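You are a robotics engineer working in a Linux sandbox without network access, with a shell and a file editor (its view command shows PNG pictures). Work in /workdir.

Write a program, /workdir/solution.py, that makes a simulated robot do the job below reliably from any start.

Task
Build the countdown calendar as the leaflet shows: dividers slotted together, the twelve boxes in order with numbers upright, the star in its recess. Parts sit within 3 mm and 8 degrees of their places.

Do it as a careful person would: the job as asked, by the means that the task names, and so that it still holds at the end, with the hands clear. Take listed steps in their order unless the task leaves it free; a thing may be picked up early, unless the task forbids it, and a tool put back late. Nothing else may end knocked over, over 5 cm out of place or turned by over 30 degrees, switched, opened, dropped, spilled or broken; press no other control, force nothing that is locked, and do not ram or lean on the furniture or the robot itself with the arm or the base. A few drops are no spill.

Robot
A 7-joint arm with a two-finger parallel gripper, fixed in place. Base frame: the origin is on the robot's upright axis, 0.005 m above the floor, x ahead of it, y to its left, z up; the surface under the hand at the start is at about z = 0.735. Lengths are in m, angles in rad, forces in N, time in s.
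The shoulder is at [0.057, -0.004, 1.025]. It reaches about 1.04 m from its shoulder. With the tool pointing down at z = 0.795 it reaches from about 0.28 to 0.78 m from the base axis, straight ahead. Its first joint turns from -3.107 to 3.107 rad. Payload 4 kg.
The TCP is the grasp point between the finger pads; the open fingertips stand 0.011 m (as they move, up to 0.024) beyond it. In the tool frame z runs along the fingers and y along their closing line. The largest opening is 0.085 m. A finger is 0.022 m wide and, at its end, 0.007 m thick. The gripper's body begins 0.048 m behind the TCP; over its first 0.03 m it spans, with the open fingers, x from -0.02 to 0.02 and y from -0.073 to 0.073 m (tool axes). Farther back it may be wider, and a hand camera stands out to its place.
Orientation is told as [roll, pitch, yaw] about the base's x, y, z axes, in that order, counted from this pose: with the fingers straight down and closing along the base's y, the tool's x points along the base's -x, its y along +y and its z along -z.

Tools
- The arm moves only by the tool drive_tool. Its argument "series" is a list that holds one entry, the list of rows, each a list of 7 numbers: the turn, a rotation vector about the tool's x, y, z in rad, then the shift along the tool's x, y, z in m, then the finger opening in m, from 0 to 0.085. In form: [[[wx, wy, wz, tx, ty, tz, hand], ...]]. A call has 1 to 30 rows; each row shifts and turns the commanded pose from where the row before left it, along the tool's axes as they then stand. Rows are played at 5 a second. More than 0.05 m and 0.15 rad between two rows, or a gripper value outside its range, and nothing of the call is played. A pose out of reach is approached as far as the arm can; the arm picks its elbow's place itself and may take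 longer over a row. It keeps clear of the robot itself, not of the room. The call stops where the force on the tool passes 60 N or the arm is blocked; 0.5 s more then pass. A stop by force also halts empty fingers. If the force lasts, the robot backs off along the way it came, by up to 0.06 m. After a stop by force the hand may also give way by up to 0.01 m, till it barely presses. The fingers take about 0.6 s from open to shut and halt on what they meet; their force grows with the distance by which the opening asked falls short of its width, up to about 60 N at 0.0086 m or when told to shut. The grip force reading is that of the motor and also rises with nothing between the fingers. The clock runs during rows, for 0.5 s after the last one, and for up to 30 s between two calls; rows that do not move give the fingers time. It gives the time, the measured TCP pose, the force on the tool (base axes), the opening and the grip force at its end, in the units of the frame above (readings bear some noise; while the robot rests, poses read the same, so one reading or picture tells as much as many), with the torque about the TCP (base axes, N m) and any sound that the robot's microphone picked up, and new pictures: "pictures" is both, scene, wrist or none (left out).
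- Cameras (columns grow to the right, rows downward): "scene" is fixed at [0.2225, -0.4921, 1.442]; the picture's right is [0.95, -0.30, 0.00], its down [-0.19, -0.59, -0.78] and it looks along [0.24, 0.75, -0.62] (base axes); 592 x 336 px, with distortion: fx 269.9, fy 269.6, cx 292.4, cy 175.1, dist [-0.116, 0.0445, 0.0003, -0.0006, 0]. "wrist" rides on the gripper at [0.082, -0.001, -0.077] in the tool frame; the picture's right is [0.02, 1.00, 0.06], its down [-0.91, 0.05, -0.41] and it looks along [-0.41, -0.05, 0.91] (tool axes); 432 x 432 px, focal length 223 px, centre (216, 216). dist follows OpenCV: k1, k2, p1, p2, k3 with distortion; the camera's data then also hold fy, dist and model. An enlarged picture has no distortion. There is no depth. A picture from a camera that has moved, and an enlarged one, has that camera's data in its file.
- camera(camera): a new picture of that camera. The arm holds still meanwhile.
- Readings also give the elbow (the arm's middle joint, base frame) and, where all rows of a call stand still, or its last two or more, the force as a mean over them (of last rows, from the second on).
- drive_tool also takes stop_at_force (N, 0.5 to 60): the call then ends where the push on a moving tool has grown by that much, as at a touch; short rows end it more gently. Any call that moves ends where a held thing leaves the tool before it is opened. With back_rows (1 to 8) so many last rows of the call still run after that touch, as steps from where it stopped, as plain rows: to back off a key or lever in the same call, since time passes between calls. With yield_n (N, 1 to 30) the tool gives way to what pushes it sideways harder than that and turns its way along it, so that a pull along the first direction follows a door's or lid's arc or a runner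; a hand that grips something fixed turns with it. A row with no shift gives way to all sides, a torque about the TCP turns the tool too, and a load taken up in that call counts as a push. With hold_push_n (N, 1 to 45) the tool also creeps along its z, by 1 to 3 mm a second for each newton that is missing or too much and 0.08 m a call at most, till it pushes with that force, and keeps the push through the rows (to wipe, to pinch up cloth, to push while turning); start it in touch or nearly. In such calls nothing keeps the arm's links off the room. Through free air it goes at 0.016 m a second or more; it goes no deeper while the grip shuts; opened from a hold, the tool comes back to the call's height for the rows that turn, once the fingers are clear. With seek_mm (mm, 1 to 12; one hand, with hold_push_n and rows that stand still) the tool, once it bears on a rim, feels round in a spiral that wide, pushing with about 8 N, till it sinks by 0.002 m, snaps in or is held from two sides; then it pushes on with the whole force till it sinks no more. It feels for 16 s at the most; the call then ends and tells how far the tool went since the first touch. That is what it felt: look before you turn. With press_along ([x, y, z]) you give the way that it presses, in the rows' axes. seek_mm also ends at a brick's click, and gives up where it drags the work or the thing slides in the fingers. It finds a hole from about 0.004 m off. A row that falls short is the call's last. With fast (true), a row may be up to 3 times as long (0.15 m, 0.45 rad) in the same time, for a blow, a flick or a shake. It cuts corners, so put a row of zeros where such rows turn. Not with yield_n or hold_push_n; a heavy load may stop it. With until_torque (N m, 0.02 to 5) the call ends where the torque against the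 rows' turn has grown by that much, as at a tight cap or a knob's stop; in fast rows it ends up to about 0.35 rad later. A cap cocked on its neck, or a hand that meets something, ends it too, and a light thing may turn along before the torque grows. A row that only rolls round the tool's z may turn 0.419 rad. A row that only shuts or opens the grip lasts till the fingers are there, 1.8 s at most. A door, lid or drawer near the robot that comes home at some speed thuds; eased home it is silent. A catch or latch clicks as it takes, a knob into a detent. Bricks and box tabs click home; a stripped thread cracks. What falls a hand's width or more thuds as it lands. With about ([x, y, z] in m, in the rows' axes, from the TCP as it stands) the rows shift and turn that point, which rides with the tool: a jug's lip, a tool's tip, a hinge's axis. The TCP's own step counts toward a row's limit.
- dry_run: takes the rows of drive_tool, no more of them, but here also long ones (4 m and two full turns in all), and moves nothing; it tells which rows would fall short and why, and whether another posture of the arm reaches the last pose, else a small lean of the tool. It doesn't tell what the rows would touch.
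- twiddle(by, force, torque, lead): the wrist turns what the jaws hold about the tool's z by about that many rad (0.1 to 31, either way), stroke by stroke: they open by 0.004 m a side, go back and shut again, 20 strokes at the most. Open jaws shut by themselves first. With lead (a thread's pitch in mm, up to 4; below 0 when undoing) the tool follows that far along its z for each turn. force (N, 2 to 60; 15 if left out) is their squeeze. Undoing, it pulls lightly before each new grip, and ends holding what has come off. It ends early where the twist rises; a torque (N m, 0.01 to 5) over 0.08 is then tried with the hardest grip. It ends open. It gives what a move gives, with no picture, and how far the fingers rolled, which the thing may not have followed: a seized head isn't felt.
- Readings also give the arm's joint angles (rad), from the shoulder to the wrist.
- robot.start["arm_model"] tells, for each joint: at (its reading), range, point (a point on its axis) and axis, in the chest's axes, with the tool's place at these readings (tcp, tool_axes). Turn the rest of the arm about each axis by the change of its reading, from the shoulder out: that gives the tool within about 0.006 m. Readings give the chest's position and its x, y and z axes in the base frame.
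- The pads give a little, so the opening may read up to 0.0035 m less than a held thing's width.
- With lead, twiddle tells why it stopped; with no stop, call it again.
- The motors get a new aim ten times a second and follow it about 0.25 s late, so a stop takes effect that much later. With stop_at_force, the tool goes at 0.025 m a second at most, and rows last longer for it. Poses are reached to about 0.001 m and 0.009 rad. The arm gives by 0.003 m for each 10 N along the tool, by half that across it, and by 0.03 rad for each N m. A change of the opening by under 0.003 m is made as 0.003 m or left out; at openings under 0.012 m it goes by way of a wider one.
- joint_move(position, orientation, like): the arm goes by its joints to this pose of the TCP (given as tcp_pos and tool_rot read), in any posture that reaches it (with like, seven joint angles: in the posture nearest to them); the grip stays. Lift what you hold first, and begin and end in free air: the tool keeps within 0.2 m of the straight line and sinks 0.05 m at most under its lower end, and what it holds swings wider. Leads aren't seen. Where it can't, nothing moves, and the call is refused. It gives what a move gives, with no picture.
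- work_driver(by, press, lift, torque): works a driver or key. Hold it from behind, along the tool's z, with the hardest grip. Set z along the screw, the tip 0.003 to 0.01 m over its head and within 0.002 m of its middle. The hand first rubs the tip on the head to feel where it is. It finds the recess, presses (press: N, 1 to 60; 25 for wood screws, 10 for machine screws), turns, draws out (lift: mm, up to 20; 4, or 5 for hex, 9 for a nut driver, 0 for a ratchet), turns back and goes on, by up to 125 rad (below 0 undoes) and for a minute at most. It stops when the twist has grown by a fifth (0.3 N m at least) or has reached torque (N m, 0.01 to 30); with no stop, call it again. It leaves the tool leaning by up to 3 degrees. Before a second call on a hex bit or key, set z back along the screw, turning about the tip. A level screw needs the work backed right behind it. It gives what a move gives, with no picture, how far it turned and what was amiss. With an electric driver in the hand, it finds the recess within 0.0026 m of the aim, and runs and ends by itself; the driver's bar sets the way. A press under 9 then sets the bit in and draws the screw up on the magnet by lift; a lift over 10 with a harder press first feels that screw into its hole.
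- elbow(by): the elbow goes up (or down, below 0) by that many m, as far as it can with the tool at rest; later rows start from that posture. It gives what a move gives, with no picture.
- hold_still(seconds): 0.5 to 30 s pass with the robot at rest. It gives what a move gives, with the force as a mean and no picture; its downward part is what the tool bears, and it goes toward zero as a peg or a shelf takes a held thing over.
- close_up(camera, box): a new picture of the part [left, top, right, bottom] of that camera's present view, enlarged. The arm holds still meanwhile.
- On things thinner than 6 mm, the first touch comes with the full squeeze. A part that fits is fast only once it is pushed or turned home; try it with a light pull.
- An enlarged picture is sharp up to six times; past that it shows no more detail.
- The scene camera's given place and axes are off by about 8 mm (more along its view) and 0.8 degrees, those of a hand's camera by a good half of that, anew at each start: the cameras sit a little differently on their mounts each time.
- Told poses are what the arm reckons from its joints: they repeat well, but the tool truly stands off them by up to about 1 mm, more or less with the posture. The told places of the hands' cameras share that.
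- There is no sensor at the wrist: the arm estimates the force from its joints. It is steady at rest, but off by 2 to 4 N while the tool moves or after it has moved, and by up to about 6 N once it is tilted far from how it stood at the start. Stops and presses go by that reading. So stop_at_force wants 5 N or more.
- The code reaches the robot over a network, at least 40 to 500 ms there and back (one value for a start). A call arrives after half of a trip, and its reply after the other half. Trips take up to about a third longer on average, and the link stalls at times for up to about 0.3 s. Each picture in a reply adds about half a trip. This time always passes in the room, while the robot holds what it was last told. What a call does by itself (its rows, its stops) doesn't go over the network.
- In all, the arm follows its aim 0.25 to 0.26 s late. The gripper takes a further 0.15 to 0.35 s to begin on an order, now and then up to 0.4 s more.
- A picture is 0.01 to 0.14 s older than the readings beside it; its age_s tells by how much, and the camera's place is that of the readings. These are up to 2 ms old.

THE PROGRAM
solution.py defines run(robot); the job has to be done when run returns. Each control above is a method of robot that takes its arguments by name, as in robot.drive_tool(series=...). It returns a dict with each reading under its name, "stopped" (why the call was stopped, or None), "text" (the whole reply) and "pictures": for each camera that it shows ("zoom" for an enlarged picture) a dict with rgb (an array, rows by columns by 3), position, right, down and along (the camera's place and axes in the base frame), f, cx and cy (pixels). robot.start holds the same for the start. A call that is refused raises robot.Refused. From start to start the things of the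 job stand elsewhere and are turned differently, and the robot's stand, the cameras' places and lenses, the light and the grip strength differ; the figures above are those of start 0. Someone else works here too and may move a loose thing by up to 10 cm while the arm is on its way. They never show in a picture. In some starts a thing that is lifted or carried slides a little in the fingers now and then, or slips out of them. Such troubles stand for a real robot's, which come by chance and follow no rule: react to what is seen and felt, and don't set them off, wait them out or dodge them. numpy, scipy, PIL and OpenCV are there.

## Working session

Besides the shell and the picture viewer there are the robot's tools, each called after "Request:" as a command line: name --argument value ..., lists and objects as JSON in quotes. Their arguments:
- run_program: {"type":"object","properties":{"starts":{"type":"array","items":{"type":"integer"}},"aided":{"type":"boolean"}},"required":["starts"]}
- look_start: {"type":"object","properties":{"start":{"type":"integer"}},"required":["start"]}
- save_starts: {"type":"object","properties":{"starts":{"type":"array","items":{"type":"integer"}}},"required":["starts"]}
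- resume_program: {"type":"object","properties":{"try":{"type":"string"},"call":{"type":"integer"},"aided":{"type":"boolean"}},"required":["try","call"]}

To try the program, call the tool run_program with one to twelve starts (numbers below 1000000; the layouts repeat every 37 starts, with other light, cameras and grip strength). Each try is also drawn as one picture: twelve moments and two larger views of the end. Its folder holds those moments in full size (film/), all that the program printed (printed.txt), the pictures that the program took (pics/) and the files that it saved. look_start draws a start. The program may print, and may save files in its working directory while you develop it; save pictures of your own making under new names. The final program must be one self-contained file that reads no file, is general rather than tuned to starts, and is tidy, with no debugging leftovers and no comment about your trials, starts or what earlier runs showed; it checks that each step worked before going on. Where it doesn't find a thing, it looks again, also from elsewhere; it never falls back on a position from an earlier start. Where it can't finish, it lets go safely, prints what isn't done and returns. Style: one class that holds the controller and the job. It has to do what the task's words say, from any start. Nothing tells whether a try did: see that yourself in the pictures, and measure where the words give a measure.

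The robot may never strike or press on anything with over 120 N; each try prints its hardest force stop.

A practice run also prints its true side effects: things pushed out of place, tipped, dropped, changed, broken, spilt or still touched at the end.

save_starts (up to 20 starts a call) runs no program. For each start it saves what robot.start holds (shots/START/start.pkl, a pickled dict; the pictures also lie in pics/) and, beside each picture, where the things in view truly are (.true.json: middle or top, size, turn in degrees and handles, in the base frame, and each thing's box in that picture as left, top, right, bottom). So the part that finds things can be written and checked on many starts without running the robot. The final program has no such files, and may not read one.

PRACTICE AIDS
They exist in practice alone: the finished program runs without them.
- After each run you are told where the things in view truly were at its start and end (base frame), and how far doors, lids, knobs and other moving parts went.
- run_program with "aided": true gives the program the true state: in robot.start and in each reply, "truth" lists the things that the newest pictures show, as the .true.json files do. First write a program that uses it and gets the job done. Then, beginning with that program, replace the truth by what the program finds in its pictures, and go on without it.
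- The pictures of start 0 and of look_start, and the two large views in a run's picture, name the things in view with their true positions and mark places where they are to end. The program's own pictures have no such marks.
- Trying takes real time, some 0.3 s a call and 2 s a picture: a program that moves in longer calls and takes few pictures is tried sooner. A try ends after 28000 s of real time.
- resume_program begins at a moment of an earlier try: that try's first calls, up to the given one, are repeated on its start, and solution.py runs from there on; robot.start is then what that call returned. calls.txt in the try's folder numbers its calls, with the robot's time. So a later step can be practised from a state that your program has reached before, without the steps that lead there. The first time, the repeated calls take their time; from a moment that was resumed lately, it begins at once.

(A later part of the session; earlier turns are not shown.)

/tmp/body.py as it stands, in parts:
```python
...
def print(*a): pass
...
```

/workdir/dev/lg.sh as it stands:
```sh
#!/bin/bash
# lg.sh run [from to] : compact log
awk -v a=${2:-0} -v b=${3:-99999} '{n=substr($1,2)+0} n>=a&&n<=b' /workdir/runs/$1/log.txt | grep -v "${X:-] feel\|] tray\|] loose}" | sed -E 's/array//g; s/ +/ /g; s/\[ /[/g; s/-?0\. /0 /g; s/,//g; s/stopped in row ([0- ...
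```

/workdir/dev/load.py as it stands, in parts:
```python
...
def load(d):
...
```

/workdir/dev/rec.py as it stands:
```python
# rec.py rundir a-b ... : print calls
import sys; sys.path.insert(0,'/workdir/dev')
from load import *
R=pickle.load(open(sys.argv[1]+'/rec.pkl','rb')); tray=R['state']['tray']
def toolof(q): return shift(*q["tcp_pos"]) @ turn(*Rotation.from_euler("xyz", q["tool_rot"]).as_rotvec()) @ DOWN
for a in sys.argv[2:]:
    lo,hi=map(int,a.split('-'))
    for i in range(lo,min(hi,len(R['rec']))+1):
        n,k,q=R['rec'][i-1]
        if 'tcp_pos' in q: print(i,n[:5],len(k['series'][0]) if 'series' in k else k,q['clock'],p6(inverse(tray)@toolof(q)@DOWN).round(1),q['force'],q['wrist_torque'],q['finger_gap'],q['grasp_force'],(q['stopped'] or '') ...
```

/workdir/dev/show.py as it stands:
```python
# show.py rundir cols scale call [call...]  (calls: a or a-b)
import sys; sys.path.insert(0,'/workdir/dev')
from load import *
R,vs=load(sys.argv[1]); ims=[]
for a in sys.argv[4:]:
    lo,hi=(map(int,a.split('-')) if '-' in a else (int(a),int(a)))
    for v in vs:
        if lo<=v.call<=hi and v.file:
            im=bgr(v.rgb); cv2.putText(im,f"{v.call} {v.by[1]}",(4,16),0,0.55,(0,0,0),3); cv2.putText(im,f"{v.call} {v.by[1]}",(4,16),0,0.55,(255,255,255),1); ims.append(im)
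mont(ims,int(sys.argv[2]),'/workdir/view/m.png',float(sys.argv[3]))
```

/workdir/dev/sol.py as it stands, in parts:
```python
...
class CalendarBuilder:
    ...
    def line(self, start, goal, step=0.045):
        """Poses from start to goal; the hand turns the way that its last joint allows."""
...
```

```bash
cd /workdir && dev/lg.sh 021_start106 60 80 | head -20; python3 dev/rec.py runs/021_start106 64-73 | cut -c1-200; echo; dev/lg.sh 021_start95 60 95 | head -24; python3 dev/rec.py runs/021_start95 80-89| cut -c1-200
```

```text
[61] look long (0 0.93 ([0.1 -0.3 0.9 0  0.1 -0.2]) ([0.1 20.8 0.9 0  0.1 -0.2]))
[61] ===== long 0
[61] grasp 2.109 -1.759 [-74.7 0 9.75 0 -17.19 0 ] 0.01087 0
[65] look long (0 0.93 ([0.4 0.6 0  0  0  0 ]) ([-210.5 124.1 -3.8 0  0  174.3]))
[65] grasp 2.109 -1.76 [-74.7 0 9.75 0 -17.19 0 ] 0.01087 0
[68] gripped 0.03122 63 [0.1 -0.1 -1.1] [-74.52 -0.72 9.84 0.1 -17.19 -0.05]
[70] KEY out of reach approached as far as the arm can row 4 (row 4: joint 4 at its end (1 is at the shoulder); short by 0.002 m and 0.087 rad)
[70] SHORT [-74.52 70.48 56.53 0 -17.19 0 ] [-132.18 112.82 77.82 -26.46 1.63 -172.33] [1.11 1.389 0.689 0.026 -0.993 1.698 -1.588]
[71] KEY out of reach approached as far as the arm can row 1 (row 1: joint 4 at its end (1 is at the shoulder); short by 0.002 m and 0.105 rad)
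[71] SHORT [-74.52 70.48 56.53 0 -17.19 0 ] [-131.91 111.22 77.72 -26.18 1.56 -170.63] [1.114 1.388 0.707 0.038 -1.007 1.7 -1.555]
[72] KEY out of reach approached as far as the arm can row 1 (row 1: joint 4 at its end (1 is at the shoulder); short by 0.002 m and 0.105 rad)
[72] SHORT [-74.52 70.48 56.53 0 -17.19 0 ] [-130.79 109.21 77.82 -26.54 1.41 -168.4 ] [1.107 1.391 0.7 0.028 -1.011 1.71 -1.518]
[72] TROUBLE the arm doesn't get to where it should [-130.79 109.21 77.82 -26.54 1.41 -168.4 ]
[73] KEY out of reach approached as far as the arm can row 1 (row 1: joint 4 at its end (1 is at the shoulder); short by 0.002 m and 0.105 rad)
[73] SHORT [-74.52 70.48 56.53 0 -17.19 0 ] [-130.23 106.97 77.22 -26.05 1.29 -166.17] [1.112 1.386 0.742 0.044 -1.051 1.714 -1.47]
[74] KEY out of reach approached as far as the arm can row 1 (row 1: joint 4 at its end (1 is at the shoulder); short by 0.002 m and 0.105 rad)
[74] SHORT [-74.52 70.48 56.53 0 -17.19 0 ] [-129.12 105.54 77.12 -25.68 1.21 -164.03] [1.105 1.393 0.74 0.023 -1.051 1.726 -1.445]
[75] KEY out of reach approached as far as the arm can row 1 (row 1: joint 4 at its end (1 is at the shoulder); short by 0.002 m and 0.105 rad)
[75] SHORT [-74.52 70.48 56.53 0 -17.19 0 ] [-128.51 103.22 76.92 -25.36 1.15 -162.34] [1.108 1.388 0.752 0.038 -1.059 1.728 -1.407]
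[75] Traceback (most recent call last):
64 drive 4 122.1 [-202.7  157.7   83.5    8.8  -25.2  172.5] [0.5, 1.4, -1.3] [-0.23, 0.05, -0.08] 0.0853 0.2  
66 drive 6 124.9 [-129.3  116.1   27.5   26.1   -1.1  172.4] [1.3, 1.1, -1.0] [-0.23, -0.06, 0.03] 0.0112 0.0  
67 drive 7 127.0 [-136.4  117.4    5.9   26.1   -1.1  172.4] [0.2, -0.1, -1.1] [0.06, 0.06, -0.06] 0.0112 0.0  
68 drive 2 128.7 [-136.3  117.4    6.    26.1   -1.1  172.4] [0.1, -0.1, -1.1] [0.07, 0.06, -0.07] 0.0029 63.0  
69 drive 3 130.1 [-136.   117.6   17.6   26.1   -1.1  172.4] [0.2, -0.9, -2.0] [0.19, 0.04, -0.03] 0.0029 62.4  
70 drive 27 132.4 [-132.2  112.8   77.8  -26.5    1.6 -172.3] [0.7, 0.2, 0.0] [-0.04, 0.18, -0.04] 0.0029 62.9  
71 drive 24 133.8 [-131.9  111.2   77.7  -26.2    1.6 -170.6] [1.0, -0.4, -0.6] [-0.01, 0.14, -0.09] 0.0029 63.2  
72 drive 24 135.1 [-130.8  109.2   77.8  -26.5    1.4 -168.4] [0.6, 0.7, -0.9] [-0.05, 0.08, 0.01] 0.0029 63.0  
73 drive 23 136.9 [-130.2  107.    77.2  -26.     1.3 -166.2] [0.1, -0.1, -0.6] [0.05, -0.02, -0.07] 0.0029 63.0  

[62] gripped 0.2121 75.3 [-0.3 0.0 0.3] [-0.37 -0.67 7.31 -0.15 0.17 0.29]
[65] hold 0.525 21 [0.0113 -0.1886 0.113 ] [-0.0044 -0.0078 0.4495] [-0.3796 -0.1886 7.4248]
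[71] sunk [-0.9286 0.9873 0.498 ] [-2.8 2.5 3.2]
[73] grasp 0.4922 -1.569 [0 0 6.89 0 0 180 ] 0.01099 0
[77] look long (0 0.87 ([-1.  0.2 0.1 0  -0.2 -0.2]) ([-1.  22.1 0.1 0  -0.2 -0.2]))
[77] ===== long 0
[77] grasp 5.446 -1.556 [81.01 -1.88 10.18 -44.02 12.06 -172.05] 0.01099 0
[81] look long (0 0.91 ([1.1 0.3 -1.5 3.1 -0.1 0 ]) ([-235.2 112.1 -4.  0  0  0 ]))
[81] grasp 4.293 -1.587 [56.5 -1.21 9.9 -44.48 7.78 -172.93] 0.01099 0
[84] gripped 0.2121 74.1 [0.3 1.1 1.8] [56.11 -1.77 9.71 -44.24 7.58 -172.79]
[86] KEY out of reach approached as far as the arm can row 3 (row 3: joint 4 at its end (1 is at the shoulder); short by 0.002 m and 0.052 rad)
[86] SHORT [-56.1 73.4 57.64 -0.01 -28.71 0 ] [-174.97 108.78 78.52 -43.33 8.08 -168.1 ] [1.002 1.396 0.572 0.061 -1.075 1.609 -1.515]
[87] KEY out of reach approached as far as the arm can row 1 (row 1: joint 4 at its end (1 is at the shoulder); short by 0.004 m and 0.122 rad)
[87] SHORT [-56.1 73.4 57.64 -0.01 -28.71 0 ] [-174.51 107.27 77.72 -43.23 7.91 -167.37] [0.997 1.403 0.572 0.038 -1.077 1.621 -1.513]
[88] KEY out of reach approached as far as the arm can row 1 (row 1: joint 4 at its end (1 is at the shoulder); short by 0.005 m and 0.122 rad)
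[88] SHORT [-56.1 73.4 57.64 -0.01 -28.71 0 ] [-173.54 105.38 77.42 -43.01 7.74 -166.44] [0.991 1.41 0.571 0.021 -1.079 1.632 -1.504]
[88] TROUBLE the arm doesn't get to where it should [-173.54 105.38 77.42 -43.01 7.74 -166.44]
[89] KEY out of reach approached as far as the arm can row 1 (row 1: joint 4 at its end (1 is at the shoulder); short by 0.004 m and 0.122 rad)
[89] SHORT [-56.1 73.4 57.64 -0.01 -28.71 0 ] [-173.72 104.77 77.92 -43.6 7.73 -165.54] [0.991 1.405 0.578 0.038 -1.093 1.63 -1.48]
[90] KEY out of reach approached as far as the arm can row 1 (row 1: joint 4 at its end (1 is at the shoulder); short by 0.005 m and 0.122 rad)
[90] SHORT [-56.1 73.4 57.64 -0.01 -28.71 0 ] [-172.14 102.7 76.92 -43.32 7.53 -164.73] [0.988 1.41 0.578 0.031 -1.093 1.639 -1.468]
[91] KEY out of reach approached as far as the arm can row 1 (row 1: joint 4 at its end (1 is at the shoulder); short by 0.005 m and 0.122 rad)
[91] SHORT [-56.1 73.4 57.64 -0.01 -28.71 0 ] [-171.59 101.74 77.42 -43.21 7.4 -163.89] [0.988 1.408 0.583 0.031 -1.1 1.644 -1.454]
[91] Traceback (most recent call last):
80 drive 4 159.4 [-238.9   40.9   97.3   -1.5    5.6 -178.5] [0.2, 1.2, 1.0] [-0.06, 0.27, 0.14] 0.0852 0.0  
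82 drive 7 162.1 [-167.4  109.1   25.6  -44.4    7.6 -172.8] [-0.2, 0.3, 2.6] [-0.13, -0.01, 0.1] 0.0104 0.0  
83 drive 7 164.2 [-178.7  110.6    5.2  -44.4    7.6 -172.8] [-0.1, 1.1, 1.6] [-0.11, 0.07, 0.12] 0.0104 0.3  
84 drive 2 165.9 [-179.1  110.3    5.7  -44.2    7.6 -172.8] [0.3, 1.1, 1.8] [-0.06, 0.02, 0.45] 0.0032 74.1  
85 drive 3 167.2 [-178.4  110.8   17.3  -44.5    7.8 -173.3] [-0.8, 0.8, 1.8] [-0.13, 0.12, 0.04] 0.0029 74.6  
86 drive 27 168.8 [-175.   108.8   78.5  -43.3    8.1 -168.1] [-1.2, 0.6, 3.0] [-0.32, -0.15, 0.15] 0.0029 74.8  
87 drive 25 170.1 [-174.5  107.3   77.7  -43.2    7.9 -167.4] [-0.8, 0.7, 2.4] [-0.12, 0.02, 0.04] 0.0029 74.9  
88 drive 25 171.3 [-173.5  105.4   77.4  -43.     7.7 -166.4] [-0.7, 1.1, 2.1] [-0.23, 0.14, 0.01] 0.0029 74.7  
89 drive 25 172.5 [-173.7  104.8   77.9  -43.6    7.7 -165.5] [0.3, 0.1, 1.3] [-0.04, 0.25, 0.0] 0.0029 74.7  
```

```bash
cd /workdir && dev/lg.sh 021_start86 112 225 | cut -c1-150 | head -60
```

```text
[113] look short (0 0.89 ([-0.3 -0.4 -0.2 0  0.2 0 ]) ([-41.2 -0.3 -0.2 -0.1 0.2 90 ]))
[113] ===== short 0
[113] grasp 0.1715 -1.309 [0 0 7.71 0 0 180 ] 0.01084 0
[117] look short (0 0.9 ([0.3 1.2 0  0  0  0.1]) ([214.  76.9 -3.8 0  0  0 ]))
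[117] grasp 0.171 -1.308 [0 0 7.71 0 0 180 ] 0.01084 0
[120] gripped 0.05751 15.1 [0.2 0.7 1.1] [0.25 0.23 7.54 0 -0.18 179.9 ]
[122] STOP stopped in row 5: the held thing left the tool; the commanded pose is now the measured one [0.5 1.0 0.6] 0
[122] TROUBLE it slipped out of the fingers [176.06 59.65 78.25 0.22 -0.29 -159.97]
[124] grasp 0.171 -1.308 [0 0 7.71 0 0 180 ] 0.01084 0
[130] fallen 0.3188 [211.22 103.54 -30.52 2.25 -145.04 -103.8 ]
[134] look short (0 0.83 ([0.7 1.2 -0.4 0.1 0.5 0.8]) ([210.5 103.5 -29.3 1.7 -144.5 -103.1]))
[134] grasp 14.29 -1.285 [0.75 -0.77 21.68 2. 1.94 0.01] 0.03581 11.24
[136] STOP row 4s [0.7 0.5 1.5] 0.0355
[136] TROUBLE something is in the fingers' way [210.83 93.04 19.35 0.85 -2.29 -177.43]
[138] grasp 15 -1.354 [54.81 -1.58 22.23 4.12 0.99 0.03] 0.03581 11.61
[142] look short (0 0.85 ([-0.7 -2.1 0.1 3.9 -2.7 -0.6]) ([211.2 103.  -31.3 -0.1 149.9 99.6]))
[142] grasp 15.13 -1.405 [54.72 -1.57 22.19 4.07 0.76 -0.06] 0.0353 11.71
[144] STOP row 7s [0.0 0.0 2.1] 0.0353
[144] TROUBLE something is in the fingers' way [156.01 93.45 4.55 -1.61 6.74 179.69]
[146] grasp 15.41 -1.358 [18.61 -1.15 21.92 3. 1.21 -0.1 ] 0.0353 11.69
[150] look short (0 0.96 ([0  6.6 -9.3 -22.9 0.8 0 ]) ([211.1 97.  -21.6 0.8 -126.7 -126.9]))
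[150] grasp 8.239 -1.225 [-54.43 0.02 20.58 -0.05 0 0 ] 0.03243 6.239
[153] gripped -0.1275 4.7 [0.4 1.0 0.1] [-54.33 -0.04 20.04 0.23 -0.02 -0.02]
[156] set down [-0.11 -0.08 0.85 0 0.02 -0.04] [0.3 -1.0 3.1] [0.876 1.093 0.215 0.81 -0.199 1.253 1.532]
[158] grasp 1.003 1.523 [0 0 20.56 0 0 0 ] 0.03642 0.7711
[162] look short (0 0.92 ([0  0  0.4 0.1 -0.3 0 ]) ([0  52.  1.4 90.1 -0.2 -0.2]))
[166] gripped 0.05751 15.6 [0.1 1.2 1.1] [-0.53 0.73 17.3 -0.06 0.01 0.01]
[168] set down [-0.2 1.02 3.53 0.29 0.16 0.01] [0.7 1.1 4.3] [0.752 1.093 0.103 0.717 -0.096 1.328 1.56]
[171] gripped -2.842 16.3 [0.4 0.7 -0.1] [-0.5 -0.61 2.33 -0.29 0 0.01]
[171] TROUBLE the fingers missed it [-0.41 79.77 30.75 -0.29 0 -0.27]
[173] grasp 0.2307 1.519 [0 0 7.71 0 0 0 ] 0.01084 0
[177] look short None
[183] fallen 0.6585 [-0.16 88.16 1.17 90.46 -0.69 -0.42]
[187] look short (0 0.94 ([-0.5 0.4 0.2 -0.6 0  -0.2]) ([-0.7 88.  1.6 89.8 -0.5 -0.6]))
[187] grasp 0.9123 1.513 [0 0.07 20.63 -0.18 0 0 ] 0.03643 0.6835
[190] gripped -0.8336 3.4 [0.7 -0.3 2.4] [-0.01 0.47 22.4 -0.17 0.08 0.12]
[191] STOP stopped in row 3: the held thing left the tool; the commanded pose is now the measured one [-0.3 0.7 -0.7] 0.0257
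[191] TROUBLE it slipped out of the fingers [-0.79 102.14 35.45 -0.4 0.12 -0.56]
[193] grasp 1.971 1.487 [-18.14 0.07 20.63 -0.18 0 0 ] 0.03643 0.6665
[199] fallen 0.6477 [0.1 116.6 2.55 -90.19 0.59 -0.6 ]
[203] look short (0 0.94 ([0.1 -1.6 -0.4 0.4 0  0 ]) ([-0.2 88.6 1.  90.2 -0.6 -0.6]))
[203] grasp 2.452 1.486 [-18.14 -0.08 20.64 0.21 0 0 ] 0.03644 1.148
[206] gripped -0.8351 4.5 [0.4 -0.7 1.8] [-17.9 0.65 22.88 0.4 -0.11 -0.02]
[207] STOP stopped in row 3: the held thing left the tool; the commanded pose is now the measured one [0.9 0.5 -0.5] 0.0252
[207] TROUBLE it slipped out of the fingers [-18.18 103.15 35.25 0.23 -0.12 -0.79]
[209] grasp 2.459 1.46 [-36.29 -0.08 20.64 0.21 0 0 ] 0.03644 1.079
[215] fallen 0.6439 [-0.35 89.75 2.08 90.21 -0.76 -0.6 ]
[219] look short (0 0.94 ([-0.1 -0.8 0  -0.3 0  -0.1]) ([-0.4 89.8 1.3 89.9 -0.7 -0.7]))
[219] grasp 2.244 1.535 [18.14 0.03 20.59 -0.07 0 0 ] 0.03643 0.9251
[222] gripped -1.328 3.5 [0.6 -0.5 3.2] [17.73 0.67 23.06 0.17 -0.14 0.21]
[223] STOP stopped in row 3: the held thing left the tool; the commanded pose is now the measured one [0.0 0.7 -0.5] 0.0252
[223] TROUBLE it slipped out of the fingers [17.67 103.73 35.35 0 -0.17 -0.67]
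[225] grasp 2.308 1.458 [-36.29 0.03 20.59 -0.07 0 0 ] 0.03643 0.9285
```

```bash
cd /workdir && python3 dev/rec.py runs/021_start86 163-171 188-191 204-207| cut -c1-160; python3 dev/show.py runs/021_start86 4 0.8 132-134 148-150 175-177 185-187
```

```text
163 drive 9 301.6 [-0.4 29.6 28.6 49.8 -0.1 -0.3] [-1.3, 1.1, 3.0] [-0.11, 0.17, 0.0] 0.0197 0.0  
164 drive 6 303.6 [-0.  45.1 17.2 49.8 -0.1 -0.3] [-2.1, -0.3, 1.7] [0.05, 0.07, 0.1] 0.0197 0.0  
165 drive 10 306.4 [-0.6 49.4 33.8 49.8 -0.1 -0.3] [0.1, 1.1, 1.1] [-0.12, 0.16, 0.09] 0.0197 0.0  
166 drive 2 308.1 [-0.6 49.5 33.8 49.8 -0.1 -0.3] [0.1, 1.2, 1.1] [-0.11, 0.14, 0.08] 0.0029 15.6  
167 drive 7 311.1 [-0.3 81.  49.6  0.   0.2 -0.3] [1.1, 0.8, -0.1] [-0.13, 0.05, -0.03] 0.0029 15.0  
168 drive 4 312.6 [-0.6 81.3 49.2  0.3  0.2 -0.3] [0.7, 1.1, 4.3] [-0.2, 0.03, -0.03] 0.0029 14.8  
169 drive 2 314.7 [-0.6 80.8 51.   0.3  0.2 -0.3] [0.1, 0.1, 2.7] [-0.18, 0.02, 0.01] 0.0077 0.4  
170 drive 4 316.4 [-0.7 78.9 48.  -0.1  0.  -0.3] [-8.6, -5.4, 23.2] [-0.39, 0.33, 0.02] 0.0103 5.6  
171 drive 2 318.0 [-0.4 79.8 30.8 -0.3  0.  -0.3] [0.4, 0.7, -0.1] [-0.12, 0.03, -0.07] 0.0 16.3  
188 drive 3 345.3 [ -0.7 102.3  48.8  -0.4   0.1  -0.6] [1.4, 0.4, 0.4] [-0.11, 0.04, 0.04] 0.0365 0.1  
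189 drive 8 347.6 [ -0.6 102.2  23.2  -0.4   0.1  -0.6] [0.2, -0.2, 0.9] [-0.02, -0.06, 0.12] 0.0365 0.0  
190 drive 2 353.6 [ -0.5 102.7  25.4  -0.2   0.1  -0.6] [0.7, -0.3, 2.4] [-0.04, -0.02, 0.13] 0.0276 3.4  
191 drive 3 354.7 [ -0.8 102.1  35.4  -0.4   0.1  -0.6] [-0.3, 0.7, -0.7] [-0.15, -0.07, -0.09] 0.0257 0.0 stopped in row 3: the held thing left the tool; the c
204 drive 4 378.1 [-17.8 102.6  48.4   0.5  -0.   -0.8] [-0.5, -0.3, 0.8] [-0.06, -0.11, 0.15] 0.036 0.0  
205 drive 8 380.4 [-17.8 103.   23.4   0.5  -0.   -0.8] [-0.2, -0.5, 0.8] [0.01, -0.13, 0.11] 0.036 0.4  
206 drive 2 386.4 [-17.9 103.7  25.4   0.4  -0.1  -0.8] [0.4, -0.7, 1.8] [0.13, -0.07, 0.01] 0.0276 4.5  
207 drive 3 387.5 [-18.2 103.2  35.2   0.2  -0.1  -0.8] [0.9, 0.5, -0.5] [-0.13, 0.0, 0.05] 0.0252 0.0 stopped in row 3: the held thing left the tool; the comma
```

View /workdir/view/m.png

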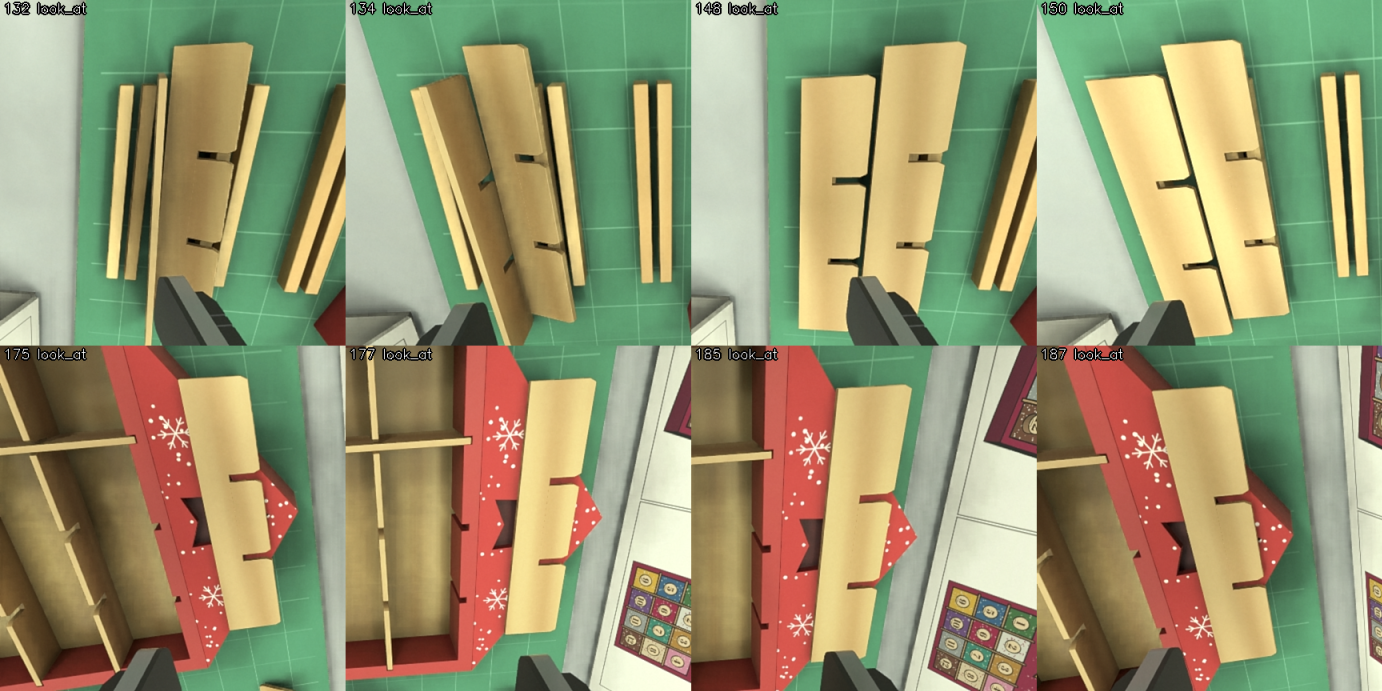

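```bash
cd /workdir && python3 - <<'EOF'
import pickle,numpy as np
R=pickle.load(open('runs/021_start86/rec.pkl','rb'))
for i in (168,169,170,190):
    n,k,q=R['rec'][i-1]
    print(i,k); print('\n'.join(l for l in q['text'].split('\n') if not any(w in l for w in('chest','elbow','joint','torque','tool_rot'))))
EOF
```

```text
168 {'series': [[[-0.0, -0.0001, -0.0, 0.0, -0.0001, 0.0015, 0.0], [-0.0, -0.0001, -0.0, 0.0, -0.0001, 0.0015, 0.0], [-0.0, -0.0001, -0.0, 0.0, -0.0001, 0.0015, 0.0], [-0.0, 0.0, -0.0, 0.0, 0.0, -0.0, 0.0]]], 'stop_at_force': 6}
clock: 312.6
tcp_pos: [0.5702, 0.4517, 0.834]
force: [0.7, 1.1, 4.3]
finger_gap: 0.0029
grasp_force: 14.8
169 {'series': [[[0.0, -0.0, -0.0, 0.0, -0.0, 0.0, 0.0068], [0.0, -0.0, -0.0, 0.0, -0.0, 0.0, 0.0068]]]}
clock: 314.7
tcp_pos: [0.5698, 0.4514, 0.8358]
force: [0.1, 0.1, 2.7]
mean force: [0.58, 0.53, 1.02]
finger_gap: 0.0077
grasp_force: 0.4
170 {'series': [[[0.0017, -0.001, 0.0001, -0.0002, -0.0002, 0.005, 0.0068], [0.0016, -0.001, 0.0, -0.0003, -0.0001, 0.0049, 0.0068], [0.0017, -0.001, 0.0001, -0.0002, -0.0002, 0.005, 0.0068], [-0.0, -0.0, -0.0, -0.0, 0.0, 0.0, 0.0068]]]}
clock: 316.4
tcp_pos: [0.5682, 0.4503, 0.8328]
force: [-8.6, -5.4, 23.2]
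finger_gap: 0.0103
grasp_force: 5.6
190 {'series': [[[-0.0, -0.0, -0.0, 0.0, 0.0, -0.0, 0.0254], [-0.0, -0.0, -0.0, 0.0, 0.0, -0.0, 0.0254]]]}
clock: 353.6
tcp_pos: [0.5869, 0.465, 0.8101]
force: [0.7, -0.3, 2.4]
mean force: [0.63, -0.31, 2.15]
finger_gap: 0.0276
grasp_force: 3.4
```

```bash
cd /workdir
dev/lg.sh 021_start93 90 216 | cut -c1-130 | grep -v "TROUBLE\|] grasp" | head -40; python3 dev/show.py runs/021_start93 4 0.8 106-108 123-125 159-161 211-213
```

```text
[91] look short (0 0.89 ([-1.1 -0.2 0  0  0  0 ]) ([215.4 46.4 -3.7 0  0  179.1]))
[94] gripped 0.005306 79.7 [-0.4 0.9 1.5] [-0.73 0.09 8.2 -0.11 0 0.01]
[96] STOP stopped in row 6: the held thing left the tool; the commanded pose is now the measured one [-0.9 0.4 1.5] 0
[104] fallen 0.3549 [189.44 38.36 -18.65 -1.9 99.5 -147.98]
[108] look short (0 0.82 ([-1.  0.9 -0.8 1.3 -1.7 -2. ]) ([189.5 63.9 -28.1 -3.8 149.3 98. ]))
[111] gripped -3.352 0 [0.1 1.6 5.6] [52.98 -4.55 26.74 8.54 0.24 -0.13]
[117] look short (0 0.76 ([0.3 2.4 2.2 -3.5 -2.2 -0.7]) ([189.1 66.9 -26.8 -2.8 144.4 101.4]))
[120] gripped -2.737 1.2 [-2.4 0.3 5.7] [53.61 -4.46 26.76 8.19 0.03 0.04]
[126] look short (0 0.76 ([-2.8 -2.2 -0.4 3.8 -2.4 3.6]) ([192.  65.7 -28.5 4.1 147.7 96.7]))
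[128] STOP row 5s [-1.1 1.1 0.6] 0.0304
[134] look short (0 0.89 ([0.5 0.5 0.7 -6.1 0.4 0 ]) ([191.6 66.6 -28.3 3.5 142.6 104.5]))
[136] STOP row 5s [0.0 0.8 1.1] 0.0311
[142] look short (0 0.89 ([0.2 -0.1 0.8 0  0.5 0 ]) ([191.4 67.4 -28.6 3.1 142.9 104.7]))
[145] gripped 4.008 45.1 [2.2 4.0 4.5] [54.15 -5.67 26.68 8.49 0.21 -0.42]
[151] look short None
[157] fallen 0.5092 [195.02 53.71 -21.67 17.94 126.67 102.09]
[161] look short (0 0.88 ([-1.1 -2.5 0.2 1.8 -0.1 -0.2]) ([196.2 53.  -24.1 18.2 128.2 100.1]))
[164] STOP stopped in row 2: the force on the tool passed its limit at 60 N (the readings are from af [0.0 0.6 -1.5] 0.0248
[164] KEY stops so far 1 the hardest at 60 N
[164] gripped -3.049 0 [0.0 0.6 -1.5] [-18.42 -3.71 24.9 0.26 13.63 -179.29]
[165] KEY stops so far 1 the hardest at 60 N
[166] KEY stops so far 1 the hardest at 60 N
[167] KEY stops so far 1 the hardest at 60 N
[169] KEY stops so far 1 the hardest at 60 N
[170] look short None
[171] KEY stops so far 1 the hardest at 60 N
[173] KEY stops so far 1 the hardest at 60 N
[175] KEY stops so far 1 the hardest at 60 N
[176] fallen 0.3786 [191.94 65.67 -29.59 -108.64 0.26 0.7 ]
[177] KEY stops so far 1 the hardest at 60 N
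[179] KEY stops so far 1 the hardest at 60 N
[180] look short (0 0.82 ([-0.4 2.8 2.1 1.5 0.1 0.4]) ([191.5 66.8 -33.  -107.1 0.7 0.9]))
[181] KEY stops so far 1 the hardest at 60 N
[182] STOP row 7s [1.0 0.0 1.7] 0.0353
[182] KEY stops so far 1 the hardest at 60 N
[183] KEY stops so far 1 the hardest at 60 N
[184] KEY stops so far 1 the hardest at 60 N
[185] KEY stops so far 1 the hardest at 60 N
[187] KEY stops so far 1 the hardest at 60 N
[188] look short (0 0.83 ([0.3 1.4 -0.2 -2.4 0.4 -0.8]) ([191.8 66.2 -34.2 -109.6 0.2 0 ]))
```

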